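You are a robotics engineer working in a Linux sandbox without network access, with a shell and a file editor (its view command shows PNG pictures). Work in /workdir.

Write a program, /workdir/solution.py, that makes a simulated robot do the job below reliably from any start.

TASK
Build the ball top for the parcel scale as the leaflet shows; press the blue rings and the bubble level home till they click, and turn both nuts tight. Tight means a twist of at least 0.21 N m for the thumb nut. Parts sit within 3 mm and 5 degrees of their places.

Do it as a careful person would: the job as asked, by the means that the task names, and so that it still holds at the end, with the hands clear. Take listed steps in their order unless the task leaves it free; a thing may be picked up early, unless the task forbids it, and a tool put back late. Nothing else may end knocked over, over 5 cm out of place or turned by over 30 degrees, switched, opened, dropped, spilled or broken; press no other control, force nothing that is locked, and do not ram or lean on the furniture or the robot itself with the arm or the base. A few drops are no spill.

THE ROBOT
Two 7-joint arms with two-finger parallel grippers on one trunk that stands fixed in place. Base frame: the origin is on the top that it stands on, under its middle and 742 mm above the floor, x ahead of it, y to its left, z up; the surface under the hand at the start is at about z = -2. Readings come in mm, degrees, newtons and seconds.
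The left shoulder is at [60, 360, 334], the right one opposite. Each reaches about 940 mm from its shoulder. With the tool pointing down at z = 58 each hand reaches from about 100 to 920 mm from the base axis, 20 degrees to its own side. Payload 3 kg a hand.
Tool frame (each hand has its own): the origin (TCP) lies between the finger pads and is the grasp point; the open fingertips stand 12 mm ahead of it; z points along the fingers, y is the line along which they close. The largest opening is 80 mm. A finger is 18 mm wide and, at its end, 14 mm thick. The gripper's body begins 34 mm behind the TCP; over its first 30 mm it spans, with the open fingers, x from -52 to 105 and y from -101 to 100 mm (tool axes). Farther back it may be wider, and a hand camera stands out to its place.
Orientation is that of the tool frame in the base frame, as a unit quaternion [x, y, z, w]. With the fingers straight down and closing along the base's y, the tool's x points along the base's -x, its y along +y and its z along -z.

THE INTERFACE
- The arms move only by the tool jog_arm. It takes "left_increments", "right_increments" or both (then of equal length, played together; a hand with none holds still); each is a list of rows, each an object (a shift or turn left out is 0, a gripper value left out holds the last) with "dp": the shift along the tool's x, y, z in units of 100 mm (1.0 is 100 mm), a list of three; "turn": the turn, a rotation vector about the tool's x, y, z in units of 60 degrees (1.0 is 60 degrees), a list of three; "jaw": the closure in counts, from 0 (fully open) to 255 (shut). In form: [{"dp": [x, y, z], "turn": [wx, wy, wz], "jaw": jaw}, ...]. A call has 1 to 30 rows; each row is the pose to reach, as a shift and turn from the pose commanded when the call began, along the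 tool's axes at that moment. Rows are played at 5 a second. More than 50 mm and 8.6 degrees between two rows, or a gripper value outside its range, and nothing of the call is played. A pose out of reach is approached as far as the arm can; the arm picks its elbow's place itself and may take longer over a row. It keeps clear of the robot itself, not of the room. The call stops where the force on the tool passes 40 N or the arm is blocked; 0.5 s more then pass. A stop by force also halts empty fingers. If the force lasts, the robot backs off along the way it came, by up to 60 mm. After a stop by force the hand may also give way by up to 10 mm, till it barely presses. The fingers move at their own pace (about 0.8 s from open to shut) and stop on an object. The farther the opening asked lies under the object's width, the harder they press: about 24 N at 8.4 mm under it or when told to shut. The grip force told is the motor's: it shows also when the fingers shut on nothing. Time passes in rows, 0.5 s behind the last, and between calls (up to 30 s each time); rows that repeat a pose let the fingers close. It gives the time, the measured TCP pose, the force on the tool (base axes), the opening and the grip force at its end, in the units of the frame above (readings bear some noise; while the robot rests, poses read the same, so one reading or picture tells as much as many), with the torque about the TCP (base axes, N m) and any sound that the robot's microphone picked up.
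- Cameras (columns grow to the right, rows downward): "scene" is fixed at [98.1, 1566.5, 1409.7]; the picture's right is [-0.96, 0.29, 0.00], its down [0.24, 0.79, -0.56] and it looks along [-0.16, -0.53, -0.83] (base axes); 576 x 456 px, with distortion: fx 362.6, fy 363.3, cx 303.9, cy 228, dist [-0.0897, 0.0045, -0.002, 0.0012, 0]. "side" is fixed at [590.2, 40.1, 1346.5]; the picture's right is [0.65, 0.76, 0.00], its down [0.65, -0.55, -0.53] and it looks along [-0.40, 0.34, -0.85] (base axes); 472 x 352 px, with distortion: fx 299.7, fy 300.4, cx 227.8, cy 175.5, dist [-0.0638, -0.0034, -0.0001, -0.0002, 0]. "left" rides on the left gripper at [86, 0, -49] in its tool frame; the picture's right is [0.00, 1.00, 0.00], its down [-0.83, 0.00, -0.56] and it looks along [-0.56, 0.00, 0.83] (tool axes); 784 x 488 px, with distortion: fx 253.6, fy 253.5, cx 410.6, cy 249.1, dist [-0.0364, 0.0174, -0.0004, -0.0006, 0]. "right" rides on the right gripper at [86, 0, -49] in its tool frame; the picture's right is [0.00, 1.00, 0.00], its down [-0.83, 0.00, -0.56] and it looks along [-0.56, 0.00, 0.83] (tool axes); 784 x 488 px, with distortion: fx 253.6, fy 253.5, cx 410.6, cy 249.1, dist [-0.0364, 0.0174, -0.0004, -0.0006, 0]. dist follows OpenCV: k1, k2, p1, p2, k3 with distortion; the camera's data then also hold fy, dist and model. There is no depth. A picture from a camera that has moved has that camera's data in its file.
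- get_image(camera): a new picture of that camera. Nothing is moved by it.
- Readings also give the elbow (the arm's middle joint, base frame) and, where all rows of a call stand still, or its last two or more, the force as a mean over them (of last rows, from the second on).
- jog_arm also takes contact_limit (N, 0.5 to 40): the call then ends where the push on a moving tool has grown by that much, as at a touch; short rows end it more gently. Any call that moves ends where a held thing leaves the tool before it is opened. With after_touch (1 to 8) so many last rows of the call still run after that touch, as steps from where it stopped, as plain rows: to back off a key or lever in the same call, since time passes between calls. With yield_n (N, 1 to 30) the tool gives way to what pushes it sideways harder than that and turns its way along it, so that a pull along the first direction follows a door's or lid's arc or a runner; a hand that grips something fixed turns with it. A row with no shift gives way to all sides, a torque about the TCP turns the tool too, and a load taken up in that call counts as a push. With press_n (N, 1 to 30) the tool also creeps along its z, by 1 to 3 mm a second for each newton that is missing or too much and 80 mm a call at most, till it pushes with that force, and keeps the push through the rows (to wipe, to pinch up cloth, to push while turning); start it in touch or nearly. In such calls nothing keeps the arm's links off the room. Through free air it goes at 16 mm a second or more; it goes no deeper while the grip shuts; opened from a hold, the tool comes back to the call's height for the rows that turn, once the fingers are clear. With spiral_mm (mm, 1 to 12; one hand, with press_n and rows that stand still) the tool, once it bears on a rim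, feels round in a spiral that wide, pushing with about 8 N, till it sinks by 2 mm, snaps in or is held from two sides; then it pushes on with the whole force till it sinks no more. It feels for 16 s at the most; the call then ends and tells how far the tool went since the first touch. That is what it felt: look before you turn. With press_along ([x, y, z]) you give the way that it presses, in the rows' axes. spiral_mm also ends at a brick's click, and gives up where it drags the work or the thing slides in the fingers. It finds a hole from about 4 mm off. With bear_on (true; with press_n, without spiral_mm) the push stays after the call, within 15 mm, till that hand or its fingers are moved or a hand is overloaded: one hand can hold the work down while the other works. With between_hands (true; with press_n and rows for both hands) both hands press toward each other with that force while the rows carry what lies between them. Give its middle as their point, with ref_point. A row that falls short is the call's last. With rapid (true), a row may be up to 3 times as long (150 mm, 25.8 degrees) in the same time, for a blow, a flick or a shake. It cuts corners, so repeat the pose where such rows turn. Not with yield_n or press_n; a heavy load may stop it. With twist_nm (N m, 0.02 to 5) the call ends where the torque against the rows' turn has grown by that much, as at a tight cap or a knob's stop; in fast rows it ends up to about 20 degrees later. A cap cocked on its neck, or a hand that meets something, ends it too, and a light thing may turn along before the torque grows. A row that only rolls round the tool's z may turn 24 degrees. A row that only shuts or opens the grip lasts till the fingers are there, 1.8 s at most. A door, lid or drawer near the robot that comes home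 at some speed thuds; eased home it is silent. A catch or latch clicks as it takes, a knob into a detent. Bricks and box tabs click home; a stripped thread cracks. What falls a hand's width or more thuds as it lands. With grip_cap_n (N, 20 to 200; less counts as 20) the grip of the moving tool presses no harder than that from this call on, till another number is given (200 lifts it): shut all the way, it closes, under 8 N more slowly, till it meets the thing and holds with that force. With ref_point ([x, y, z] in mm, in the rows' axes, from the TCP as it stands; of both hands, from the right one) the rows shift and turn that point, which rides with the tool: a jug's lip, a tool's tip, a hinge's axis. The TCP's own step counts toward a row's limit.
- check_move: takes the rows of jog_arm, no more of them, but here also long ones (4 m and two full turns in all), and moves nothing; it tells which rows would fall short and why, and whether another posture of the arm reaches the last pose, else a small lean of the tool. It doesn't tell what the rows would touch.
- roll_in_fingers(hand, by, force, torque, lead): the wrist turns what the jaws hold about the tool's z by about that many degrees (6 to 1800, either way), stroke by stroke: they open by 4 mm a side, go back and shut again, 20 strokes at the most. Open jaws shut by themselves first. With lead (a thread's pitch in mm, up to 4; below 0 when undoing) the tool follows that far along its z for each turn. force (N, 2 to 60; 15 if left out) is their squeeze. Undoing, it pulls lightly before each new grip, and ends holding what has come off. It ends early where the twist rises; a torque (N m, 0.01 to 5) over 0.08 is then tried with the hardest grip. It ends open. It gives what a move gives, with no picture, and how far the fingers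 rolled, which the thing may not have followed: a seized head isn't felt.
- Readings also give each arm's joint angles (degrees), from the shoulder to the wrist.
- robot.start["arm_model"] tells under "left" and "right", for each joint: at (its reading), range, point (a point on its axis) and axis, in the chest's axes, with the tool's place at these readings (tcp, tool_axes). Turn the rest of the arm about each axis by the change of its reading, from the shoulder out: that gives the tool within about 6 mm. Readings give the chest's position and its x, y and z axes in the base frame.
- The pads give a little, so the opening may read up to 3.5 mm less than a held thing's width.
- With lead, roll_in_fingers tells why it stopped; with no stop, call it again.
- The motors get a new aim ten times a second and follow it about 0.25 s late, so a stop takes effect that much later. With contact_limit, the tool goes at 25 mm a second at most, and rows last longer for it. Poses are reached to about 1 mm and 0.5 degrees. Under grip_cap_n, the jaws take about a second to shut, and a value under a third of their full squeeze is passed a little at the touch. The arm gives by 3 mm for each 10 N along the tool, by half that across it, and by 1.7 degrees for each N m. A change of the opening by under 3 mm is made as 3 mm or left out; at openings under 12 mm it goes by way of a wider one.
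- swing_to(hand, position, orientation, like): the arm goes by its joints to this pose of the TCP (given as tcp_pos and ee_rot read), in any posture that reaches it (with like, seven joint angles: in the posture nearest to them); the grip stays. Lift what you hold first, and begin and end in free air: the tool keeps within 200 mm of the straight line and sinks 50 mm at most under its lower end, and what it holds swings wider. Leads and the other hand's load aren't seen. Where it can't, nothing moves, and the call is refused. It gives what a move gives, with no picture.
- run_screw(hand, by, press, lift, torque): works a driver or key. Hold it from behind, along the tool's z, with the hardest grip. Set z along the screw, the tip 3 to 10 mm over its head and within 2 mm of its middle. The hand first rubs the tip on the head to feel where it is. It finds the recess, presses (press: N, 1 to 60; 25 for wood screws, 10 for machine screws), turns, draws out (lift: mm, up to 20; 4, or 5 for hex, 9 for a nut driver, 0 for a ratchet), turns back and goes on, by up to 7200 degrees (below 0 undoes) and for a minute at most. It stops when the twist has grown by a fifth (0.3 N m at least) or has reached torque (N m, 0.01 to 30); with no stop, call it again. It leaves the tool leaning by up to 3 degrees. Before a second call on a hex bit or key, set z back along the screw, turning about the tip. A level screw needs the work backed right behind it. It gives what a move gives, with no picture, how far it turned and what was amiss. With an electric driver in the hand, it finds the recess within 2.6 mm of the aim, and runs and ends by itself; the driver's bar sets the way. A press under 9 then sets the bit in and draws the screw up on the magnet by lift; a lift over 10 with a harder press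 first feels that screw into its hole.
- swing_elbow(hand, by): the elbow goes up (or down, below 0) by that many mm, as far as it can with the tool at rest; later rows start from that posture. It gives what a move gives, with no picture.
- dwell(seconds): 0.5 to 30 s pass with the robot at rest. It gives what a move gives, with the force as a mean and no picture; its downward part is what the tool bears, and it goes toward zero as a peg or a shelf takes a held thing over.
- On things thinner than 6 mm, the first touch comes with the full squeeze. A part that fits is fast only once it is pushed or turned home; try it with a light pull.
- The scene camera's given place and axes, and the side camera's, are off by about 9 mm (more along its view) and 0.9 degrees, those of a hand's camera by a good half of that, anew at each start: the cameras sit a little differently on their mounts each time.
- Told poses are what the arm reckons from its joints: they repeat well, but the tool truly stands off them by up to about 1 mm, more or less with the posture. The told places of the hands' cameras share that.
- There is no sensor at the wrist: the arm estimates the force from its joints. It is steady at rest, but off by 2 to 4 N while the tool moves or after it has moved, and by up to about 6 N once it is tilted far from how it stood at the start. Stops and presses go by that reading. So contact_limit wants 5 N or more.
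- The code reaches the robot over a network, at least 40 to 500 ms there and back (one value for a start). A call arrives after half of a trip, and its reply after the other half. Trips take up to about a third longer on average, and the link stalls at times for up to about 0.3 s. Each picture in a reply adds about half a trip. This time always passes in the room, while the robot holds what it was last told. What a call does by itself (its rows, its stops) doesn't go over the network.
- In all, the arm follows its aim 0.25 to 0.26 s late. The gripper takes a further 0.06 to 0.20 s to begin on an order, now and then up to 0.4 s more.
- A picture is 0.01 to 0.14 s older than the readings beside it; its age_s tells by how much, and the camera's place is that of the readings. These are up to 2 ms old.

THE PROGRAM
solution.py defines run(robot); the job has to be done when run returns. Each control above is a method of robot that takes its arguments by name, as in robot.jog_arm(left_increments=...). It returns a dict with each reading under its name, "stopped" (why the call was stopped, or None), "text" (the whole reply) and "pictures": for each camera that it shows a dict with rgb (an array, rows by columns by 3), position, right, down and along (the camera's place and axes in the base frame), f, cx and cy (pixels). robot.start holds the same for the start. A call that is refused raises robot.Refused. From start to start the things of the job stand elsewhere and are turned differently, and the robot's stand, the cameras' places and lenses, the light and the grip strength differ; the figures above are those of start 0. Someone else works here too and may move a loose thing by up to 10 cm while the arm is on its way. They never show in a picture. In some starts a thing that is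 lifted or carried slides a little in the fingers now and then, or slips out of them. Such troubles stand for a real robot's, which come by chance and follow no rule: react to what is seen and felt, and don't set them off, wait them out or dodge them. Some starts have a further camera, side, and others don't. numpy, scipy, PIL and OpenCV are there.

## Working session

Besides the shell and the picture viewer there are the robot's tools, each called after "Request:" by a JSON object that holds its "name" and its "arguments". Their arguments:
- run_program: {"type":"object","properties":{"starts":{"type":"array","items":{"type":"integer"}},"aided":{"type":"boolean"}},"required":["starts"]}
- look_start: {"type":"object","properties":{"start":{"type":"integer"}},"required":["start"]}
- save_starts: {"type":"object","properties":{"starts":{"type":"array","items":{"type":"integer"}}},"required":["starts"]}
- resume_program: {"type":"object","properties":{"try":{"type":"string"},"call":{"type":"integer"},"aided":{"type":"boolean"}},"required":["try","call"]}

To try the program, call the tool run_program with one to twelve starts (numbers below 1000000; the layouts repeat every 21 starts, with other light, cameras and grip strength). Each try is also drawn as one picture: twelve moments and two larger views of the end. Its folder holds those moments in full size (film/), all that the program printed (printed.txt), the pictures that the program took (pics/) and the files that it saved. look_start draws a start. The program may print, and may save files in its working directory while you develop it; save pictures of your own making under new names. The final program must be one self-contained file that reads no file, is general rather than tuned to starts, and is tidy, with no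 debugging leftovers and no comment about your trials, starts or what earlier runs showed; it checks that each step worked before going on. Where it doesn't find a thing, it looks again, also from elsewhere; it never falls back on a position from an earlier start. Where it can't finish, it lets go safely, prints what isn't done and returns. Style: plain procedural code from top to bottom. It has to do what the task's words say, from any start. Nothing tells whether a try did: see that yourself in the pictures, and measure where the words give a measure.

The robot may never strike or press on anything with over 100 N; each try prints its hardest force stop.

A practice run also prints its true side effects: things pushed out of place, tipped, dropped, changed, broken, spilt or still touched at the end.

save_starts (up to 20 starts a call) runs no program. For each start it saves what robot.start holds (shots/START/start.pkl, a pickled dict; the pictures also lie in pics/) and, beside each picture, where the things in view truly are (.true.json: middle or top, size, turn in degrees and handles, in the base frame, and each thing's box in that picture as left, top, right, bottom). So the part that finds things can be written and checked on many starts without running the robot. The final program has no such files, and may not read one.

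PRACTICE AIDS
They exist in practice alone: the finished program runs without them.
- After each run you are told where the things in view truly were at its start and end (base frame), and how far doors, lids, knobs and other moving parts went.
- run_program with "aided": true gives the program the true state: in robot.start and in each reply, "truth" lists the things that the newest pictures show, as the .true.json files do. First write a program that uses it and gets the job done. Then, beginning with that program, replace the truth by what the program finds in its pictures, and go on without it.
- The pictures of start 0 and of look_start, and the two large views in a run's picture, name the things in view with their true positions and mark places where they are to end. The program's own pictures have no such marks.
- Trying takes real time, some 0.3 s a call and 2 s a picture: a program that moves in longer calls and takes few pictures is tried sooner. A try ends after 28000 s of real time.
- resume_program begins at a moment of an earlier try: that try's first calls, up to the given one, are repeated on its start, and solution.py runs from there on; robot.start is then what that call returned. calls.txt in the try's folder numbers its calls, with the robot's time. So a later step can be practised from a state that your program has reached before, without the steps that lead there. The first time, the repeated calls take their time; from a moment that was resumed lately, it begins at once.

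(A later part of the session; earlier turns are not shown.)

```bash
cd /workdir && cat src/55_room.py
```

```text
# ---------------------------------------------------------------- the room

def stereo_points(w, first, second):
    """Points on the edges in the room that two pictures agree on."""
    eye, other_eye = camera_pose(first)[0], camera_pose(second)[0]
    base, right, span = np.linalg.norm(other_eye - eye), unit(other_eye - eye), 160
    down = unit(np.cross(right, UP))
    lens = np.array([[250, 0, 500 + span], [0, 250, 500], [0, 0, 1]])
    to_rays = np.array([right, down, np.cross(right, down)]).T @ np.linalg.inv(lens)
    least = 250 * base / (eye[2] - w.bench + 40)
    pair = []
    for view, slide in ((first, 0), (second, least)):
        matrix = view.lens @ camera_pose(view)[1].T @ to_rays @ [[1, 0, -slide], [0, 1, 0], [0, 0, 1]]
        layers = np.dstack([view.rgb, cv2.erode(view.uncovered, np.ones((5, 5)))])
        pair.append(warp(layers, matrix, (1000 + span, 1000)))
    left, top, width, height = cv2.boundingRect(np.uint8(pair[0][:, span:, 3] > 0.99))
    one, two = (image[top:top + height, left:left + span + width] for image in pair)
    matcher = cv2.StereoSGBM_create(0, span, 3, P1=216, P2=1300, disp12MaxDiff=1, preFilterCap=63, uniquenessRatio=12,
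                                    speckleWindowSize=40, speckleRange=1, mode=cv2.STEREO_SGBM_MODE_HH4)
    strips = zip(*(np.array_split(np.uint8(np.minimum(image[..., :3], 255)), 4) for image in (one, two)))
    slides = np.vstack([matcher.compute(*strip) for strip in strips]) / 16
    rows, columns = np.indices(slides.shape)
    two = sample(two, np.stack([columns - slides, rows], -1))
    good = (slides > 0) & (one[..., 3] * two[..., 3] > 0.99) & (cv2.blur(np.abs(one - two).sum(2), (3, 3)) < 30)
    across, along = (np.abs(cv2.Sobel(one, -1, *order, scale=1 / 8)).max(2) for order in ((1, 0), (0, 1)))
    slope = np.hypot(across, along)
    good &= (across > 3) & (across > 0.4 * slope) & (slope > 0.8 * cv2.dilate(slope, np.ones((5, 5))))
    rays = np.c_[columns[good] + left, rows[good] + top, np.ones(good.sum())] @ to_rays.T
    return eye + rays * (250 * base / (least + slides[good]))[:, None]


def count_votes(clouds):
    """For each point of the clouds, how many of them have a point in the same small cube."""
    keys = [np.floor(cloud / 6 + 1000).astype(np.int64) @ [1, 2000, 4000000] for cloud in clouds]
    cubes, counts = np.unique(np.concatenate([np.unique(key) for key in keys]), return_counts=True)
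    return counts[np.searchsorted(cubes, np.concatenate(keys))]


def find_boards(w, points):
    """A height map of the large leaning boards among the points, each as a clean plane."""
    boards, spots, points = np.zeros(MAP_SHAPE, np.float32), map_points(), points - w.bench * UP
    points = points[points[:, 2] > 60]
    taken = np.zeros(MAP_SHAPE, np.uint8)
    taken[cells(points)] = 1
    labels, stats = cv2.connectedComponentsWithStats(grow(1 - grow(1 - grow(taken, 15), 30), 24))[1:3]
    for label in 1 + np.flatnonzero(stats[1:, cv2.CC_STAT_AREA] * CELL ** 2 > 10000):
        own = points[labels[cells(points)] == label]
        flat, weight = np.c_[own[:, :2], np.ones(len(own))], np.ones(len(own))
        for scale in (30, 15, 8, 5, 5):
            plane = np.linalg.lstsq(flat * weight[:, None], own[:, 2] * weight, rcond=None)[0]
            weight = 1 / (1 + ((flat @ plane - own[:, 2]) / scale) ** 2)
        if np.mean(weight > 0.3) > 0.6:
            own, foot, height = own[weight > 0.3], unit([-plane[1], plane[0]]), spots @ plane[:2] + plane[2]
            ends, top = np.percentile(own[:, :2] @ foot, [0.3, 99.7]), np.percentile(own[:, 2], 99.95)
            inset = np.minimum(spots @ foot - ends[0], ends[1] - spots @ foot)
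            within = (inset > 0) & (height > -4) & (height < top + 80 * (inset > 50))
            boards[within] = np.maximum(boards, np.clip(height, 4, top + 5))[within]
    return boards


def find_wall(w, views, points):
    """The wall's normal and distance: the edge where it meets the bench, or else the line behind all points.

    The top of the shadow at the wall's foot may show as a clearer edge, five cells behind the true one.
    """
    chart = make_chart(w.platter, 750, CELL)
    edges = blend(views, chart, w.bench, faintest=2.0)[1]
    taken = np.zeros(MAP_SHAPE, np.float32)
    taken[cells(points)] = 1
    things = map_points()[(taken > 0) & (cv2.blur(taken, (5, 5)) > 0.2)] - w.platter[:2]
    lines = []
    for angle in np.radians(w.ahead + np.arange(-15, 15.1, 0.25)):
        normal = np.array([np.cos(angle), np.sin(angle)])
        hindmost = np.sort(things @ normal)[-15:][0]
        band = np.rint(((chart.points - w.platter[:2]) @ normal - hindmost) / CELL).astype(int) + 9
        near = (band >= 0) & (band < 50)
        length = np.bincount(band[near], np.maximum((edges[near] * np.exp(-2j * angle)).real - 0.2, 0), 50) * CELL
        best = 5 + length[5:].argmax()
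        if length[best] > 60:
            true = best - 5 * (length[best - 5] > length[best] / 3)
            lines.append((length[best], hindmost + (true - 9) * CELL, normal))
        else:
            lines.append((-hindmost, hindmost, normal))
    w.dbg, depth, normal = max(lines, key=lambda found: found[0])
    return normal, depth + normal @ w.platter[:2]


def map_room(w, views):
    """Makes a height map of all that stands on the bench, and of the wall behind it."""
    eyes = [camera_pose(view)[0] for view in views]
    clouds = [stereo_points(w, views[i], views[j]) for i in range(len(views)) for j in range(i)
              if 50 < np.linalg.norm(eyes[i] - eyes[j]) < 130 + 0.22 * eyes[i][2] and abs(eyes[i][2] - eyes[j][2]) < 80]
    clouds = [c[(c[:, 2] > w.bench - 8) & (np.linalg.norm(c[:, :2] - w.platter[:2], axis=1) < 900)] for c in clouds]
    points, votes = np.vstack(clouds), count_votes(clouds)
    w.tall = find_boards(w, points[votes >= 2])
    points = points[votes >= np.where(points[:, 2] > w.bench + 40, 4, 3)]
    for hand in SIDE:
        points = points[np.linalg.norm((points - shoulder(hand))[:, :2], axis=1) > 75 + 0.4 * points[:, 2]]
    w.room = np.zeros(MAP_SHAPE, np.float32)
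    np.maximum.at(w.room, cells(points), points[:, 2] - w.bench)
    w.room = np.where(grow(w.tall, 9) > 0, w.tall, w.room)
    for view in views:
        view.clear = clear_sight(w, view, w.tall, 50)
    w.wall = find_wall(w, views, points)
    w.room[map_points() @ w.wall[0] > w.wall[1]] = WALL_HEIGHT


def find_platter(w):
    """Looks over the bench from close to each shoulder till the platter shows; gives that picture."""
    for hand in SIDE:
        park(w, OTHER[hand])
        for height, distance, slant in ((HIGH_SURVEY, 400, 12), (470, 520, 22), (470, 300, 0)):
            for bearing in np.array([0, -40, 40]) * SIDE[hand]:
                spot = shoulder(hand) + turn([0, 0, bearing]) @ [distance, 0, 0]
                view = look_at(w, hand, spot, height, bearing, slant)
                w.platter = view and spot_platter(w, view)
                if w.platter is not None:
                    return view
    return None


def look_round(w, hand, spots, height):
    views = []
    for x, y, yaw, slant in spots:
        spot = w.platter[:3] + turn([0, 0, w.ahead]) @ [x, y, 0]
        if np.linalg.norm(spot - shoulder(hand)) > 130:
            views.append(look_at(w, hand, spot, height, w.ahead + yaw, slant))
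    return [view for view in views if view]


def look_closely(w):
    """Pictures of all the bench round the platter, and into the gaps beside the leaflet."""
    views = look_round(w, w.main, LOW_SPOTS, LOW_SURVEY)
    for side in (-1, 1):
        views += look_round(w, w.main, np.array(GAP_SPOTS) * [1, side, side, 1], LOW_SURVEY + 70)
    return views


def measure_room(w, views):
    measure_mount(views)
    w.platter = fit_platter(w, views, w.platter, (20, 20, 20, 20, 0.001), calibrate=True)[0]
    w.bench = w.platter[2] - PLATTER_TOP
    map_room(w, views)


def survey(w):
    """Finds the platter, the bench's height, the camera's mount and what is in the way; gives the closer pictures."""
    set_obstacles(w, np.full(MAP_SHAPE, TALLEST_THING))
    for hand in SIDE:
        measure_mount([make_view(w, hand, w.reading["pictures"][hand])])
    for hand in SIDE:
        shift_by(w, hand, max(TALLEST_THING + 50 - w.aim[hand][0][2], 0) * UP)
        park(w, hand)
    first = find_platter(w)
    if not first:
        raise Unfinished("the platter wasn't found")
    w.main, askew = first.hand, 45 + 15 * SIDE[first.hand]
    w.ahead = (w.platter[3] + askew) % 90 - askew
    behind = (map_points() - w.platter[:2]) @ turn([0, 0, w.ahead])[:2, 0] > 270
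    set_obstacles(w, np.where(behind, WALL_HEIGHT, TALLEST_THING))
    high = [first] + look_round(w, w.main, HIGH_SPOTS, HIGH_SURVEY)
    measure_room(w, high)
    set_obstacles(w, np.maximum(grow(w.room, 15) + 15, 120))
    low = look_closely(w)
    measure_room(w, high + low)
    return low
```

```bash
cd /workdir && cat src/60_parts.py
```

```text
# ---------------------------------------------------------------- finding the parts

def ramp(values, none, full):
    return np.clip((values - none) / (full - none), 0, 1)


def glint_score(views, chart, z):
    """How steadily a small bright glint shows at height z; a ball has one from every side."""
    score, total = 0, 0.05
    for view in views:
        size = 2 * int(2600 / (camera_pose(view)[0][2] - z)) + 3
        grey = np.float32(view.rgb).min(2)
        glint = cv2.morphologyEx(grey, cv2.MORPH_TOPHAT, np.ones((size, size)))
        glint, weight = flatten(view, chart, z, ramp(glint, 15, 50) * ramp(grey, 120, 170))
        near = cv2.dilate(glint, cv2.getStructuringElement(cv2.MORPH_ELLIPSE, (5, 5)))
        body = band_mean(flatten(view, chart, z, grey)[0], chart, 5, 9)
        alone = ramp(band_mean(glint, chart, 8, 14), 0.35, 0.1) * ramp(body, 175, 150) * ramp(body, 55, 80)
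        score, total = score + weight * near * alone, total + weight
    return cv2.GaussianBlur(score / total, (0, 0), 1.2)


def part_score(kind, views, chart, base):
    """For each cell, from 0 to 1, how much it looks as if a round part stood there on that base height."""
    if kind == "ball":
        return np.max([glint_score(views, chart, base + z) for z in (19, 25)], 0)
    if kind in LYING or kind in STRAYS:
        return 1
    colour, edges, _ = blend(views, chart, base + KINDS[kind].height)
    grey = colour.mean(2) + 8
    red, green, blue = np.moveaxis(colour, 2, 0) / grey
    plain = ramp(np.ptp(colour, axis=2) / grey, 0.4, 0.2)
    if kind.endswith("ring"):
        tint = ramp(blue - red, 0.15, 0.4)
        shape = np.minimum(circle_score(edges, chart, 11.3), circle_score(edges, chart, 20))
        return shape * band_mean(tint, chart, 13, 18) * ramp(band_mean(tint, chart, 0, 5), 1.0, 0.7)
    if kind == "nut":
        face = band_mean(grey, chart, 5, 11)
        dark = ramp(face / band_mean(grey, chart, 18, 23), 1.0, 0.8) * ramp(face, 120, 95)
        even = ramp(band_mean(np.abs(edges), chart, 6.5, 11), 0.58, 0.36)
        holed = ramp(band_mean(grey, chart, 0, 3) / face, 1.15, 1.0)
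        return circle_score(edges, chart, 14.3) * dark * even * holed * band_mean(plain, chart, 0, 12)
    if kind == "upturned nut":
        return band_mean(ramp(green - blue, 0.2, 0.4), chart, 4.5, 8) * band_mean(plain, chart, 10.5, 13.5)
    if kind == "level":
        tint = ramp(green - blue, 0.1, 0.25) * ramp(green - red, -0.05, 0.02)
        return band_mean(tint, chart, 2, 6) * (1 - band_mean(tint, chart, 11, 16))
    collar = np.minimum(circle_score(edges, chart, 13), circle_score(edges, chart, 16.5))
    flange = circle_score(blend(views, chart, base + 23)[1], chart, 19)
    metal = ramp(band_mean(grey, chart, 13.5, 16) / band_mean(grey, chart, 22, 26), 0.7, 0.9)
    return (collar + np.minimum(collar, flange)) / 1.5 * metal * band_mean(plain, chart, 0, 17) ** 3


def bar_poses(views, chart, base):
    """The poses of the long orange patches of about the bar's size."""
    colour = blend(views, chart, base + 20)[0]
    red, green, blue = np.moveaxis(colour, 2, 0) / (colour.mean(2) + 8)
    orange = cv2.morphologyEx(np.uint8((red - blue > 0.6) & (green - blue > 0.15)), cv2.MORPH_CLOSE, np.ones((5, 5)))
    for outline in cv2.findContours(orange.T.copy(), cv2.RETR_EXTERNAL, cv2.CHAIN_APPROX_NONE)[0]:
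        middle, sides, yaw = cv2.minAreaRect(outline)
        if abs(max(sides) * chart.step - 2 * BAR_HALF) < 45 and 10 < min(sides) * chart.step < 60:
            middle = chart.points[0, 0] + np.array(middle) * chart.step
            yield np.array([*middle, base, yaw + 90 * (sides[0] < sides[1]), 0])


def lying_contour(kind, eye):
    """The rims and flanks that show of a round part on its side; gloss and shade add streaks along it."""
    pose, stack = LYING[kind]
    eye = (eye - pose[:3]) @ pose_axes(pose)
    pieces = [circle((0, 0, z), radius, int(8 + 2 * radius)) for radius, *ends in stack for z in set(ends)]
    for radius, bottom, top in stack:
        graze = np.degrees(np.arccos(radius / max(np.hypot(*eye[:2]), radius)))
        angles = [-graze, graze] + STREAKS[kind]
        for flank in turn(np.outer(heading(eye) + np.array(angles), UP))[..., 0] * radius:
            pieces.append(line(flank + bottom * UP, flank + top * UP, int(top - bottom) // 2))
    contour = np.vstack(pieces)
    steps = np.arange(1, 30)[:, None]
    x, y, z = (contour[:, :1] + unit(eye - contour[:, :1]) * steps).T
    hidden = [(np.hypot(x, y) < radius - 0.1) & (z > bottom - steps / 8) & (z < top + steps / 8)
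              for radius, bottom, top in stack]
    return placed(contour[~np.any(hidden, (0, 1))], pose)


def part_contour(kind, eye):
    """The edges of a part that show from the eye, in the part's own frame."""
    if kind in LYING:
        return lying_contour(kind, eye)
    if KINDS[kind].length:
        top, foot = (rectangle((BAR_HALF, KINDS[kind].radius), z, (30, 12)) for z in (KINDS[kind].height, 0))
        return np.vstack([top[np.abs(facing(top, eye) - 0.1) > 0.1], foot[facing(foot, eye) > 0.05]]
                         + [circle((x, 0, 26), 3.5, 16) for x in (-BAR_HOLE, BAR_HOLE) if kind == "bar"])
    if kind == "ball":
        sight = unit(eye - 12.5 * UP)
        across = unit(np.cross(sight, [1, 0, 0]))
        return circle((0, 0, 0), 12.55) @ np.array([across, np.cross(sight, across), sight]) + [12.5 * UP, 0 * UP]
    rims = [(circle((0, 0, z), radius, int(8 + 2 * radius)), half) for radius, z, half in KINDS[kind].rims]
    return np.vstack([rim[half * facing(rim, eye) >= 0.25 * (half > 0)] for rim, half in rims])


def fit_part(kind, views, pose, spread, reaches):
    return fit_pose(views, lambda eye: part_contour(kind, eye), pose, spread, reaches)


def likeliest_shift(kind, views, pose, shifts, spread):
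    return best_shift(views, lambda eye: part_contour(kind, eye), pose, shifts, spread)


def footprint(kind, pose, points, margin=0.0):
    """Which of the points on the bench a part covers."""
    local = np.abs((points - pose[:2]) @ turn([0, 0, pose[3]])[:2, :2])
    if KINDS[kind].length:
        return (local < [KINDS[kind].length / 2 + margin, KINDS[kind].radius + margin]).all(-1)
    return np.hypot(local[..., 0], local[..., 1]) < KINDS[kind].radius + margin


def ball_rise(views, pose):
    """How far a ball lies over its supposed base, from where the lines of sight through its glint meet."""
    chart, normal, pull = make_chart(pose, 10, 0.5), 0.01 * np.eye(3), np.zeros(3)
    for view in views:
        rgb, weight = flatten(view, chart, pose[2] + GLINT_HEIGHT)
        grey = rgb.min(2).ravel()
        glint = np.average(chart.points.reshape(-1, 2), 0, np.maximum(2 * grey - grey.max() - np.median(grey), 1e-9))
        sight = unit(camera_pose(view)[0] - pose[:3])
        across = weight.min() * (np.eye(3) - np.outer(sight, sight))
        normal, pull = normal + across, pull + across[:, :2] @ (glint - pose[:2])
    return np.clip(np.linalg.solve(normal, pull)[2], 0, 9)


def sight_of(view, pose):
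    """How well a picture shows a place; about 1 from 300 mm above it."""
    return flatten(view, make_chart(pose, 20, 2.5), pose[2], view.clear)[1].mean()


def greenness(views, point):
    """How much greener than blue a point looks in the picture where it does so most."""
    return max(sample(view.rgb, project(view, point[None, None]))[0, 0] @ [0, 1, -1] for view in views)


def measure_part(kind, views, pose, score):
    """A part with its pose, from the pictures that show it best, and scored anew by how well its contour fits."""
    if kind in STRAYS:
        return SimpleNamespace(kind=kind, pose=pose, score=0.3 + 0.43 * score)
    sights = np.array([sight_of(view, pose) for view in views])
    near = [views[k] for k in np.argsort(-sights)[:8 if kind == "ball" else 5] if sights[k] >= sights.max() / 8]
    if kind == "ball":
        pose = likeliest_shift(kind, near, pose + [0, 0, ball_rise(near, pose), 0, 0], shift_grid(6, 6, 0), 5)[0]
    elif kind == "bar":
        shifts = (shift_grid(16, 10, 16, step=2) + 16 * UP) @ pose_axes(pose).T
        tried = [(shape, *likeliest_shift(shape, near, pose + [0, 0, 0, 0, tilt], shifts, 20))
                 for shape in ("bar", "fallen bar") for tilt in range(-18, 19, 6)]
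        fits = [(shape, fit_part(shape, near, guess, (4, 4, 4, 6, 6), (4, 3, 2, 2))[0])
                for shape, guess, _ in sorted(tried, key=lambda found: -found[2])[:6]]
        kind, pose = max(fits, key=lambda found: likeliest_shift(found[0], near, found[1], np.zeros((1, 3)), 1)[1])
    elif kind in LYING:
        shifts = shift_grid(KINDS[kind].radius + 1, KINDS[kind].radius + 1, 0, step=1)
        tried = [likeliest_shift(kind, near, pose + [0, 0, 0, yaw, 0], shifts, 60) for yaw in range(0, 360, 12)]
        pose = fit_part(kind, near, max(tried, key=lambda found: found[1])[0], (2, 2, 1, 10, 0.01), (2, 2))[0]
    else:
        pose = fit_part(kind, near, pose, (4, 4, 1, 6, 0.01), (3, 2, 2))[0]
    fit = likeliest_shift(kind, near[:5], pose, shift_grid(1, 1, 0), 5)[1]
    if kind == "fallen level":
        foot, top = placed(placed(line((0, 0, -10), (0, 0, 30), 2), LYING[kind][0]), pose)[:, 0]
        if greenness(near, foot) > greenness(near, top):
            pose = np.array([*(foot + top - pose[:3])[:2], pose[2], pose[3] + 180, 0])
    score = FIT_GAINS[kind] * fit if kind in FIT_GAINS else 0.35 * score + 0.9 * fit
    return SimpleNamespace(kind=kind, pose=pose, score=score)


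def spot_parts(w, kind, views, chart, base, likely, count):
    """The likeliest parts of a kind on the likely cells of a chart; after a drop they may lie another way up."""
    if kind == "bar":
        rough = [(pose, 1) for pose in bar_poses(views, chart, base)]
    else:
        places, scores = peaks(part_score(kind, views, chart, base) * likely, chart, 1.4 * KINDS[kind].radius, count + 4)
        rough = [(np.array([*place, base, 0, 0]), score) for place, score in zip(places, scores)]
    shapes = [kind, LOOKALIKES[kind]] if kind in LOOKALIKES and kind.split()[-1] in w.dropped else [kind]
    found = [max((measure_part(shape, views, pose, score) for shape in shapes),
                 key=lambda part: part.score + 0.07 * (part.kind == kind))
             for pose, score in rough if score > LEAST_SCORE]
    w.robot.note("   spotted", kind, round(base), [(*p[:2].round().tolist(), round(float(s), 2)) for p, s in rough if s > 0.3], [(p.kind, p.pose.round().tolist(), round(float(p.score), 2)) for p in found]) if (" " in kind or kind in w.dropped) and rough and rough[0][1] > 0.3 else 0
    found = [part for part in found if part.score > (LEAST_FALLEN_SCORE if kind in TUMBLED else LEAST_SCORE)]
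    return sorted(found, key=lambda part: -part.score)[:count]


def masked(w, views, heights, lowest):
    return [SimpleNamespace(**{**vars(view), "clear": view.clear * clear_sight(w, view, heights, lowest)})
            for view in views]


def texture(w, views, chart, base):
    """For each cell just over the bench or the platter, past all known parts: its shade, its edges and if it shows."""
    sums, total = 0, 1e-6
    for view in masked(w, views, grow(work_heights(w, w.parts), 3), base + 1):
        rgb, weight = flatten(view, chart, w.bench + base + 10)
        sums, total = sums + weight * [rgb.min(2), np.abs(edge_field(rgb, 4))], total + weight
    return *(sums / total), total > 0.08


def note_backdrop(w, views, base):
    """Keeps the darkest and lightest shade and the edges that each cell has with no part on it."""
    shade, edges, seen = texture(w, views, make_chart(w.platter, 170 if base else 720, 1.25), base)
    near, wide = np.ones((3, 3)), np.ones((31, 31))
    edges = np.where(seen, cv2.dilate(edges, near), cv2.dilate(cv2.erode(edges, np.ones((2, 2))), wide))
    shades = cv2.erode(np.where(seen, shade, 0), near), cv2.dilate(np.where(seen, shade, 255), near)
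    w.backdrops[base] = w.platter, np.dstack([*shades, edges.clip(0.08)]).astype(np.float16)


def novelty(w, views, chart, base):
    """For each cell of the bench or the platter, from 0 to 1, how much it looks as if something new lay there."""
    (platter, backdrop), (shade, edges, seen) = w.backdrops[base], texture(w, views, chart, base)
    now = w.platter if base else platter
    offsets = (chart.points - now[:2]) @ turn([0, 0, now[3] - platter[3]])[:2, :2]
    darkest, lightest, known = np.moveaxis(sample(backdrop, offsets[..., ::-1] / 1.25 + len(backdrop) // 2), 2, 0)
    fresh = np.maximum(ramp(edges - 1.3 * known, 0, 0.5), ramp(np.maximum(darkest - shade, shade - lightest), 45, 70))
    clutter = np.maximum(w.room - 11, grow(w.room * (w.room < 100) * (grow(w.tall, 15) == 0), 9))
    fresh *= seen & (known > 0) & (clutter[cells(chart.points)] < 14)
    return cv2.morphologyEx(cv2.morphologyEx(fresh, cv2.MORPH_OPEN, np.ones((3, 3))), cv2.MORPH_CLOSE, np.ones((13, 13)))


def misses(w, part):
    """How often picking up has failed at a part's place."""
    return sum(np.linalg.norm(place - part.pose[:3]) < 8 for place in w.misses)


def missing(w, kind):
    """How many parts of a kind are neither built in nor surely located."""
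    sure = [part for part in w.parts if misses(w, part) < 2]
    return max(len(KINDS[kind].spots) - sum(part.kind.endswith(kind) for part in sure + w.built), 0)


def free_cells(w, points):
    """Which points on the bench or the platter have none of the known parts on them."""
    taken = [footprint(part.kind, part.pose, points, 4) for part in w.parts]
    taken += [footprint(part.kind, seat_pose(w, part.kind, part.spot), points, 12 * (part.kind == "nut"))
              for part in w.built]
    return ~np.any(taken, 0)


def likely_cells(w, kind, views, chart, base):
    """For each cell of the bench or the platter, from 0 to 1, how well a part of that shape may lie there."""
    likely = free_cells(w, chart.points) & (w.room[cells(chart.points)] < 70)
    likely &= platter_footprint(w, chart.points, -6) if base else ~platter_footprint(w, chart.points, 8)
    for x, y, z, radius in FIXED_SPHERES[FIXED_SPHERES[:, 2] < 50]:
        likely &= np.linalg.norm(chart.points - [x, y], axis=2) > radius + 24
    if not w.backdrops or kind in UPRIGHT and not base:
        return likely
    fresh = band_mean(novelty(w, views, chart, base), chart, 0, KINDS[kind].radius)
    return likely * (fresh if kind in STRAYS else ramp(fresh, 0.1, 0.7))


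def admit(w, part):
    if missing(w, part.kind.split()[-1]) and all(np.linalg.norm(p.pose[:3] - part.pose[:3]) > 15 for p in w.parts):
        w.parts.append(part)


def list_parts(w, views, middle, reach):
    """Renews the list of the loose parts round a place: on the bench, and else fallen over or onto the platter.

    Faint finds, and parts that weren't seen again, only fill the gaps that are left after all the clear ones.
    """
    chart, earlier, faint = make_chart(middle, reach + 25, 1.25), w.parts, []
    w.parts = [part for part in earlier
               if np.abs(part.pose[:2] - middle[:2]).max() > reach - KINDS[part.kind].length / 2
               or misses(w, part) > 1 or sum(sight_of(view, part.pose) for view in views) < 1]
    beside = masked(w, views, work_heights(w, []), 24) if w.dropped else views
    for shapes in (UPRIGHT, TUMBLED if w.dropped else (), [kind for kind in STRAYS if kind.split()[-1] in w.dropped]):
        for base, kind in product((0, PLATTER_TOP), shapes):
            count = missing(w, kind.split()[-1])
            if not count:
                continue
            likely = likely_cells(w, kind, views, chart, base) * (np.abs(chart.points - middle[:2]).max(2) < reach)
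            for part in spot_parts(w, kind, views if base else beside, chart, w.bench + base, likely, count):
                known = any(old.kind == part.kind and np.abs(old.pose - part.pose)[:2].max() < 8 for old in earlier)
                if part.score > CLEAR_SCORE or kind not in STRAYS and (known or kind == "bar" or not w.dropped):
                    admit(w, part)
                elif kind not in STRAYS or reach == WHOLE_BENCH:
                    faint.append((part.score - (kind in STRAYS), part))
    faint += [(CLEAR_SCORE - 0.14 * misses(w, part), part) for part in earlier if part.kind in UPRIGHT]
    for _, part in sorted(faint, key=lambda find: -find[0]):
        admit(w, part)


def work_heights(w, loose):
    """A height map of the platter with all that is built in, and of some loose parts."""
    points = map_points()
    heights = PLATTER_TOP * platter_footprint(w, points, 1)
    for stud in STUDS:
        heights[np.linalg.norm(points - on_platter(w, stud)[:2], axis=2) < 5] = STUD_TOP
    for part in w.built:
        part.pose = seat_pose(w, part.kind, part.spot)
    for part in loose + w.built:
        covered = footprint(part.kind, part.pose, points, 1)
        heights[covered] = np.maximum(heights[covered], part.pose[2] - w.bench + KINDS[part.kind].height)
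    return heights


def note_obstacles(w, but=None):
    """Renews the height map from the room, the robot's body, the platter and all the parts but one."""
    heights = np.maximum(w.room, work_heights(w, [part for part in w.parts if part is not but])).clip(2.5)
    points = map_points()
    for x, y, length, width, rounding, top in BODY_BLOCKS:
        heights[np.linalg.norm((np.abs(points - [x, y]) - [length, width]).clip(0), axis=2) < rounding] = top - w.bench
    set_obstacles(w, heights)
```

```bash
cd /workdir && cat src/70_pick.py
```

```text
# ---------------------------------------------------------------- picking up

def make_hold(kind, hand, pose, tool):
    """How a part at that pose lies in a hand at that pose."""
    place, axes = tool
    return SimpleNamespace(kind=kind, hand=hand, offset=(pose[:3] - place) @ axes, axes=axes.T @ pose_axes(pose),
                           width=KINDS[kind].width)


def held_pose(hold, tool):
    along = (tool[1] @ hold.axes)[:, 0]
    return np.array([*(tool[0] + tool[1] @ hold.offset), heading(along), -np.degrees(np.arcsin(along[2]))])


def tool_for(hold, base, yaw):
    """The tool's pose that has the held part upright with its base at that place."""
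    axes = turn([0, 0, yaw]) @ hold.axes.T
    return base - axes @ hold.offset, axes


def tip_depth(axes):
    """How far the fingers' lowest corner lies under the TCP."""
    return FINGERTIP * abs(axes[2, 2]) + 9 * abs(axes[2, 0])


def base_height(w, hold):
    return held_pose(hold, pose_of(w, hold.hand))[2] - w.bench


def part_outline(kind):
    """Points round a part, in its own frame."""
    middles, radius = np.arange(-100, 101, 10) if kind.endswith("bar") else [0], KINDS[kind].radius + 2
    return np.vstack([circle((x, 0, z), radius, 8)[:, 0] for x in middles for z in (0, KINDS[kind].height)])


def note_load(w, hold):
    w.load[hold.hand] = hold.offset + part_outline(hold.kind) @ hold.axes.T


def release_height(hold):
    """How low the part's base is taken: to its seat, but a ball only till the fingertips are near the cup's rim."""
    place, axes = tool_for(hold, np.zeros(3), 0)
    return KINDS["ball"].entry + 1.8 - place[2] + tip_depth(axes) if hold.kind == "ball" else KINDS[hold.kind].seat


def plan_setting(w, hold, spot):
    """From which side to bring a held part to its spot, or None."""
    yaws = np.arange(0, 360, 180 if hold.kind == "bar" else 10)
    base = on_platter(w, spot, release_height(hold))
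    places, axes = map(np.array, zip(*(tool_for(hold, base, w.platter[3] + yaw) for yaw in yaws)))
    off_middle = np.linalg.norm((places + axes @ CAMERA_IN_TOOL - w.platter[:3])[:, :2], axis=1)
    plan = best_pose(w, hold.hand, places, axes, (off_middle / 150) ** 2, KINDS[hold.kind].width + 9,
                     KINDS[hold.kind].entry + HOVER - release_height(hold), unwound=hold.kind == "nut")
    if plan:
        plan.yaw, plan.hold = yaws[plan.index], hold
    return plan


def plain_grasps(kind, pitch):
    """Grasps as rows of the TCP's x, y and z from the part's base, the hand's roll and its yaw.

    A lying part is taken with the wrist toward its top, and a fallen bar so that one end is free for the other hand.
    """
    yaws, slides = range(0, 360, 10), [0]
    if kind.endswith("bar"):
        yaws, slides = (0, 180), range(-96, 97 if kind == "bar" else -23, 24)
    if kind in LYING:
        yaws = [180 * (pitch < 0)]
    height = KINDS[kind].grip - FINGERTIP + tip_depth(tool_axes(0, pitch))
    return np.array([(slide, 0, height, 0, yaw) for slide in slides for yaw in yaws])


def roomiest_grasps(w, part, pitch, opening):
    """Varies each plain grasp bit by bit to gain room; gives the grasps, their tool poses and what the changes cost."""
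    kind, plain = KINDS[part.kind], plain_grasps(part.kind, pitch)[:, None]
    most = np.array((4, opening / 2 - kind.radius - 3) + ((6, 12, 0) if kind.length else (3, 5, 8)))
    most[2] += kind.radius / 2 * (part.kind in STRAYS)
    limits = np.array([-most * [1, 1, 0, 1, 1], most])
    limits[int(pitch > 0), 0] += np.clip(pitch / 6, -5.5, 5.5)
    grasps, count = plain[:, 0], 500 // len(plain)
    for _ in range(10):
        changes = w.random.standard_cauchy((len(plain), count, 5)) / 3 * (w.random.random((len(plain), count, 5)) < 0.4)
        changes[:, 0] = 0
        changes = np.clip(grasps[:, None] - plain + changes * most, *limits)
        grasps = (plain + changes).reshape(-1, 5)
        costs = (np.abs(plain[..., 0]) / 12 + np.abs(changes) @ [1, 0.25, 0.5, 0.4, 0.01]).ravel()
        frames = pose_axes(part.pose) @ turn(np.outer(grasps[:, 4], UP))
        places = part.pose[:3] + (frames @ grasps[:, :3, None])[..., 0]
        axes = frames @ turn(np.outer(grasps[:, 3], [1, 0, 0])) @ tool_axes(0, pitch)
        for between in np.arange(kind.radius + 8 if part.kind in STRAYS else 2 * kind.radius + 12, opening, 15):
            costs += 2 * intrusions(w, places, axes, hand_outline(between)[:FINGER_POINTS], 0)[0]
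        best = (costs + cramp(w, places, axes, opening)).reshape(-1, count).argmin(1) + count * np.arange(len(plain))
        grasps = grasps[best]
    return grasps, places[best], axes[best], costs[best]


def plan_grasp(w, part, hand, pitch):
    """The best way for a hand to grasp a part with that pitch, or None; other openings may gain room."""
    radius, best, lowest = KINDS[part.kind].radius, None, COLLISION
    for opening, extra in ((2 * radius + 12, 0), (2 * radius + 6, 1.5), (80, 2)):
        if best and best.cost < extra + 2.5 or np.linalg.norm(part.pose[:3] - shoulder(hand)) > 1000:
            break
        grasps, places, axes, costs = roomiest_grasps(w, part, pitch, opening)
        totals = costs + extra + cramp(w, places, axes, opening)
        costs, lowest = np.where(totals < lowest, costs + extra, np.inf), np.minimum(lowest, totals)
        plan = best_pose(w, hand, places, axes, costs, opening, LIFT, roundabout=True)
        if plan and (not best or plan.cost < best.cost):
            best, centred = plan, grasps[plan.index, :3] * [1, 0, 1]
            best.hold = make_hold(part.kind, hand, np.zeros(5), (centred, tool_axes(0, pitch)))
            best.dbg = grasps[plan.index].round().astype(int), 0, [hand_room(w, best.place[None], best.axes[None], o, b)[0] for o, b in zip(np.split(hand_outline(opening), [FINGER_POINTS]), (0, .3))], best.out.round()
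    return best


def choose_grasp(w, part, spot):
    """The best grasp of either hand; it is direct if the part can go to its spot without being put down first."""
    note_obstacles(w, but=part)
    best = None
    for hand in (w.main, OTHER[w.main]):
        for pitch in KINDS[part.kind].pitches:
            extra = abs(pitch) / 3 + 4 * (hand != w.main) + 26 * (part.kind in LYING and not pitch)
            plan = None if best and best.cost < extra + 0.5 else plan_grasp(w, part, hand, pitch)
            if plan:
                setting = spot and abs(pitch) <= KINDS[part.kind].lean and plan_setting(w, plan.hold, spot)
                plan.part, plan.direct = part, bool(setting)
                plan.cost += extra + (max(setting.cost - 3, 0) if plan.direct else 10)
                best = plan if not best or plan.cost < best.cost else best
    note_obstacles(w)
    return best


def use_hand(w, hand):
    """Gets the other arm out of the way, and measures this hand's camera mount on the platter if that's still due."""
    park(w, OTHER[hand])
    if not w.mount[hand][3:].any():
        set_opening(w, hand, 80)
        bearing = heading(w.platter[:3] - shoulder(hand))
        views = [look_at(w, hand, w.platter, height, bearing + yaw, 22)
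                 for height, yaw in ((330, 0), (240, -30), (240, 30))]
        views = list(filter(None, views))
        if views:
            measure_mount(views)
            fit_platter(w, views, w.platter, (0.5, 0.5, 0.5, 0.1, 0.001), calibrate=True)


def approach(w, plan):
    """Brings the open hand to the top of a plan's retreat; tells whether it got there."""
    use_hand(w, plan.hand)
    set_opening(w, plan.hand, plan.opening)
    return swing(w, plan.hand, plan.joints)


def spot_again(w, part, view):
    """The pose of a part in a close picture, or None if it isn't about where it was.

    A grazing view can't tell how far off the part is, so that is left as it was. A second visit is less strict.
    """
    pose = part.pose
    if part.kind in STRAYS:
        return pose
    if KINDS[part.kind].length:
        pose, fit = likeliest_shift(part.kind, [view], pose, shift_grid(5, 5, 0), 3)
        pose, share = fit_part(part.kind, [view], pose, (3, 3, 1, 2, 0.01), (5, 3, 2))
        w.robot.note("   seen again", part.kind, round(share, 2), round(fit, 2), pose - part.pose)
        return pose if (fit > 0.12 if part.kind in LYING else share > 0.6) else None
    if part.kind in FLAT_RINGS and "ring" in w.dropped:
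        part.kind = max(FLAT_RINGS, key=lambda kind: likeliest_shift(kind, [view], pose, shift_grid(7, 7, 0), 3)[1])
    score = part_score(part.kind, [view], make_chart(pose, 35, 1.25), pose[2])[22:35, 22:35].max()
    pose, fit = likeliest_shift(part.kind, [view], pose, shift_grid(7, 7, 0), 0.5 if part.kind == "ball" else 3)
    if part.kind != "ball":
        pose = fit_part(part.kind, [view], pose, (2, 2, 0.5, 0.01, 0.01), (2, 2))[0]
    w.robot.note("   seen again", part.kind, round(score, 2), round(fit, 2), pose[:3] - part.pose[:3])
    sight = unit(pose[:3] - camera_pose(view)[0])
    grazing = sight[2] > -0.5
    if grazing:
        pose[:2] -= unit(sight[:2]) * (unit(sight[:2]) @ (pose - part.pose)[:2])
    least = (0.42 if part.kind == "ball" or grazing else 0.64) / (1 + 0.6 * misses(w, part))
    return pose if fit + score / 2 > least else None


def feel_down(w, hand, depth, speed=12.0, force=6):
    """Lowers the hand slowly; tells whether it went all the way without meeting that force."""
    return shift_by(w, hand, -depth * UP, speed=speed, contact_limit=force)


def grip(w, hand):
    play(w, hand, [{"jaw": 255}] * 2)
    return w.reading[hand + "_opening"]


def holding(w, hold):
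    least, most = (8, 50) if hold.kind in STRAYS else (hold.width - 9, hold.width + 4)
    return least < w.reading[hold.hand + "_opening"] < most and "left the tool" not in w.reading["text"]


def let_go(w, hand, opening):
    play(w, hand, [{"jaw": jaw_counts(opening)}] * 3)
    w.load[hand] = np.zeros((0, 3))


def withdraw(w, plan):
    """Takes the hand out along its planned retreat."""
    corner = np.append(w.aim[plan.hand][0][:2], max(plan.place[2] + plan.lift, w.aim[plan.hand][0][2]))
    for place in (corner, plan.place + plan.out)[:1 + plan.out[:2].any()]:
        move(w, plan.hand, place, speed=80 if plan.lift <= LIFT else 40)
        if "left the tool" in w.reading["text"]:
            move(w, plan.hand, place, speed=40)


def reach_in(w, grasp, place, axes):
    """Lowers the open hand round a part, by feel where it is among things; tells whether it got there."""
    hand, outline = grasp.hand, place + hand_outline(grasp.opening) @ axes.T
    if grasp.lift < LIFT:
        free = grasp.lift - 8
        move(w, hand, place + grasp.lift * UP, axes, speed=25, contact_limit=10)
    else:
        free = (np.maximum(w.hand_maps[2][cells(outline)], 27) + w.bench - outline[:, 2]).max()
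        free = min(free + 5, LIFT - 10)
        move(w, hand, place + (free + 8) * UP, axes, speed=80)
    if not w.reading["stopped"] and steer(w, hand, place + free * UP, axes, speed=30):
        feel_down(w, hand, pose_of(w, hand)[0][2] - place[2], speed=16)
    if pose_of(w, hand)[0][2] < place[2] - 0.7:
        shift_by(w, hand, 1.2 * UP)
    return np.linalg.norm(pose_of(w, hand)[0] - place) < 4.5


def enter_gap(w, grasp):
    """Takes the hand down between tall things by feel, clear of the wall if it touches that; tells whether it did."""
    hand, top = grasp.hand, grasp.place + grasp.lift * UP
    if not steer(w, hand, top, grasp.axes, speed=8, contact_limit=10):
        shift_by(w, hand, np.append(-1.5 * w.wall[0], 0))
    return np.linalg.norm(pose_of(w, hand)[0] - top) < 7 and feel_down(w, hand, grasp.lift - LIFT, speed=16, force=12)


def pick_up(w, part, grasp):
    """Looks at the part from close above, grasps it and lifts it; gives how it is held, or None."""
    hand, hold, place = grasp.hand, grasp.hold, grasp.place
    near = grasp.lift <= LIFT or enter_gap(w, grasp)
    pose = spot_again(w, part, take_picture(w, hand)) if near else None
    if pose is not None:
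        swivel = turn([0, 0, pose[3] - part.pose[3]])
        place, axes, part.pose = pose[:3] + swivel @ (place - part.pose[:3]), swivel @ grasp.axes, pose
        backward = np.linspace(place, grasp.place, 6)
        near = reach_in(w, grasp, backward[guard_depth(backward, axes, grasp.opening).clip(-1).argmin()], axes)
    if pose is None or not near:
        w.dead_ends[hand].append(grasp.joints)
        withdraw(w, grasp)
        return None
    width, hold.kind = grip(w, hand), part.kind
    if part.kind in STRAYS:
        hold.width = width
    if part.kind in STANDING_CUPS:
        if width > KINDS["cup"].width + 4:
            let_go(w, hand, grasp.opening)
            shift_by(w, hand, 2.5 * UP)
            width = grip(w, hand)
        hold.kind = min(STANDING_CUPS, key=lambda kind: abs(KINDS[kind].width - width))
    hold.offset += (place - pose_of(w, hand)[0]) @ axes * [1, 0, 1]
    if holding(w, hold):
        w.parts = [other for other in w.parts if other is not part]
        note_load(w, hold)
        note_obstacles(w)
    else:
        let_go(w, hand, grasp.opening)
    withdraw(w, grasp)
    return hold if len(w.load[hand]) and holding(w, hold) else None


def plain_hold(kind, hand, pitch=0, slide=0):
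    return make_hold(kind, hand, np.zeros(5), (np.array([slide, 0, KINDS[kind].grip]), tool_axes(0, pitch)))


def plain_setting(w, kind, spot):
    """How either hand can best set a part of that kind on its spot, or None."""
    for pitch in (pitch for pitch in KINDS[kind].pitches if abs(pitch) <= KINDS[kind].lean):
        plans = list(filter(None, (plan_setting(w, plain_hold(kind, hand, pitch), spot) for hand in SIDE)))
        if plans:
            return min(plans, key=lambda plan: plan.cost + 3 * (plan.hand != w.main))
    return None


def put_down(w, hold, taker):
    """Sets a held part on a free patch of the bench within easy reach of the taker; tells whether it did."""
    hand, spots = hold.hand, make_chart(w.platter, 400, 25).points.reshape(-1, 2)
    spots = spots[(spots @ w.wall[0] > w.front) & ~w.reserved[cells(spots)]]
    place, axes = tool_for(hold, np.zeros(3), 0)
    spots = np.c_[spots, np.full(len(spots), w.bench + max(1, 6 + tip_depth(axes) - place[2]))]
    tools = [tool_for(hold, spots, yaw) for yaw in range(0, 360, 30)]
    places, axes = np.vstack([tool[0] for tool in tools]), np.repeat([tool[1] for tool in tools], len(spots), 0)
    costs = 4.0 * (len(MARGINS) - hand_room(w, places + 2 * UP, axes, w.load[hand], below=0)) ** 2
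    if hold.kind in LYING:
        costs += cramp(w, places, axes @ hold.axes @ tool_axes(0, 46), hold.width + 9).clip(max=12)
    costs += w.random.random(len(places)) + np.linalg.norm(places - w.aim[hand][0], axis=1) / 150
    costs += sum(((np.linalg.norm(places - shoulder(each), axis=1) - 540) / 130) ** 2 for each in (hand, taker))
    plan = best_pose(w, hand, places, axes, np.where(costs < 30, costs, np.inf), hold.width + 9, LIFT)
    if not plan or not swing(w, hand, plan.joints):
        return False
    move(w, hand, plan.place + 15 * UP, plan.axes, speed=80)
    feel_down(w, hand, plan.place[2] + 14 - tip_depth(plan.axes) - w.bench)
    if not holding(w, hold):
        return False
    x, y, _, yaw, _ = held_pose(hold, pose_of(w, hand))
    w.parts.append(SimpleNamespace(kind=hold.kind, pose=np.array([x, y, w.bench, yaw, 0]), score=2))
    w.misses = [place for place in w.misses if np.linalg.norm(place[:2] - [x, y]) > 30]
    let_go(w, hand, hold.width + 9)
    withdraw(w, plan)
    note_obstacles(w)
    return True


def reckon_upright(w, hold):
    """Reckons a part that lay on its side as upright in the hand, so that the hand pitches over to put it down."""
    pose, pitch = LYING[hold.kind][0], np.degrees(np.arcsin(hold.axes[0, 2]))
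    axes = tool_axes(0, np.clip(pitch - np.sign(pitch) * pose[4], -30, 46)).T
    hold.offset = hold.offset + hold.axes @ (pose[:3] - pose[0] * pose_axes(pose)[:, 2]) + pose[0] * axes[:, 2]
    hold.kind, hold.axes = hold.kind.split()[-1], axes
    note_load(w, hold)


def plan_hand_over(w, hold, kind):
    """Plans for one hand to hold its part out sideways and for the other to come at the part's top; or None."""
    giver, taker, sideways = hold.hand, OTHER[hold.hand], turn([-90 * SIDE[hold.hand], 0, 0]) @ TOOL_DOWN
    along, across, top = (sideways @ hold.axes).T
    middle = sideways @ hold.offset + KINDS[hold.kind].height / 2 * top
    taken = plain_hold(kind, taker, slide=(along @ middle - 115) * (kind == "bar"))
    ways = [(-along, np.sign(across[2]) * across)] if kind == "bar" else [(across, -top), (-across, -top)]
    axes = np.array([np.c_[x, np.cross(z, x), z] @ taken.axes.T for x, z in ways])
    grasps = middle - axes @ (taken.offset + KINDS[kind].height / 2 * taken.axes[:, 2])
    places = np.array(list(product((260, 320, 380, 440), (-100, 0, 100), (200, 290, 380, 470))), float)
    sideways = np.repeat([sideways], len(places), 0)
    room = hand_room(w, places, sideways, np.vstack([w.load[giver], shift_grid(120, 80, 280, step=40)]))
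    for place in places[np.argsort(np.abs(places - [440, 0, 0]) @ [3, 1, 1] / 100 - 5 * room)[:20]]:
        offer = best_pose(w, giver, place[None], sideways[:1], np.zeros(1), 80, 10)
        if offer:
            then = SimpleNamespace(**{**vars(w), "reading": {**w.reading, giver + "_joint angles": offer.joints}})
            plan = best_pose(then, taker, place + grasps - 100 * axes[:, :, 2], axes, np.zeros(len(axes)), 60, 10)
            if plan:
                plan.offer, plan.hold, plan.apart = offer.joints, taken, grasps[plan.index]
                return plan
    return None


def hand_over(w, hold, kind):
    """Passes a fallen bar or an upturned part to the other hand, which takes it by its top; gives how it is held."""
    plan = plan_hand_over(w, hold, kind)
    if not plan or not swing(w, hold.hand, plan.offer):
        return hold
    taker, place = plan.hand, pose_of(w, hold.hand)[0] + plan.apart
    set_opening(w, taker, 60)
    if swing(w, taker, plan.joints):
        move(w, taker, place, speed=20, contact_limit=10)
        if np.linalg.norm(pose_of(w, taker)[0] - place) < 3 and grip(w, taker) and holding(w, plan.hold):
            hold = plan.hold
            note_load(w, hold)
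        let_go(w, OTHER[hold.hand], 60)
        shift_by(w, OTHER[hold.hand], -100 * w.aim[OTHER[hold.hand]][1][:, 2], speed=80)
    park(w, OTHER[hold.hand])
    return hold
```

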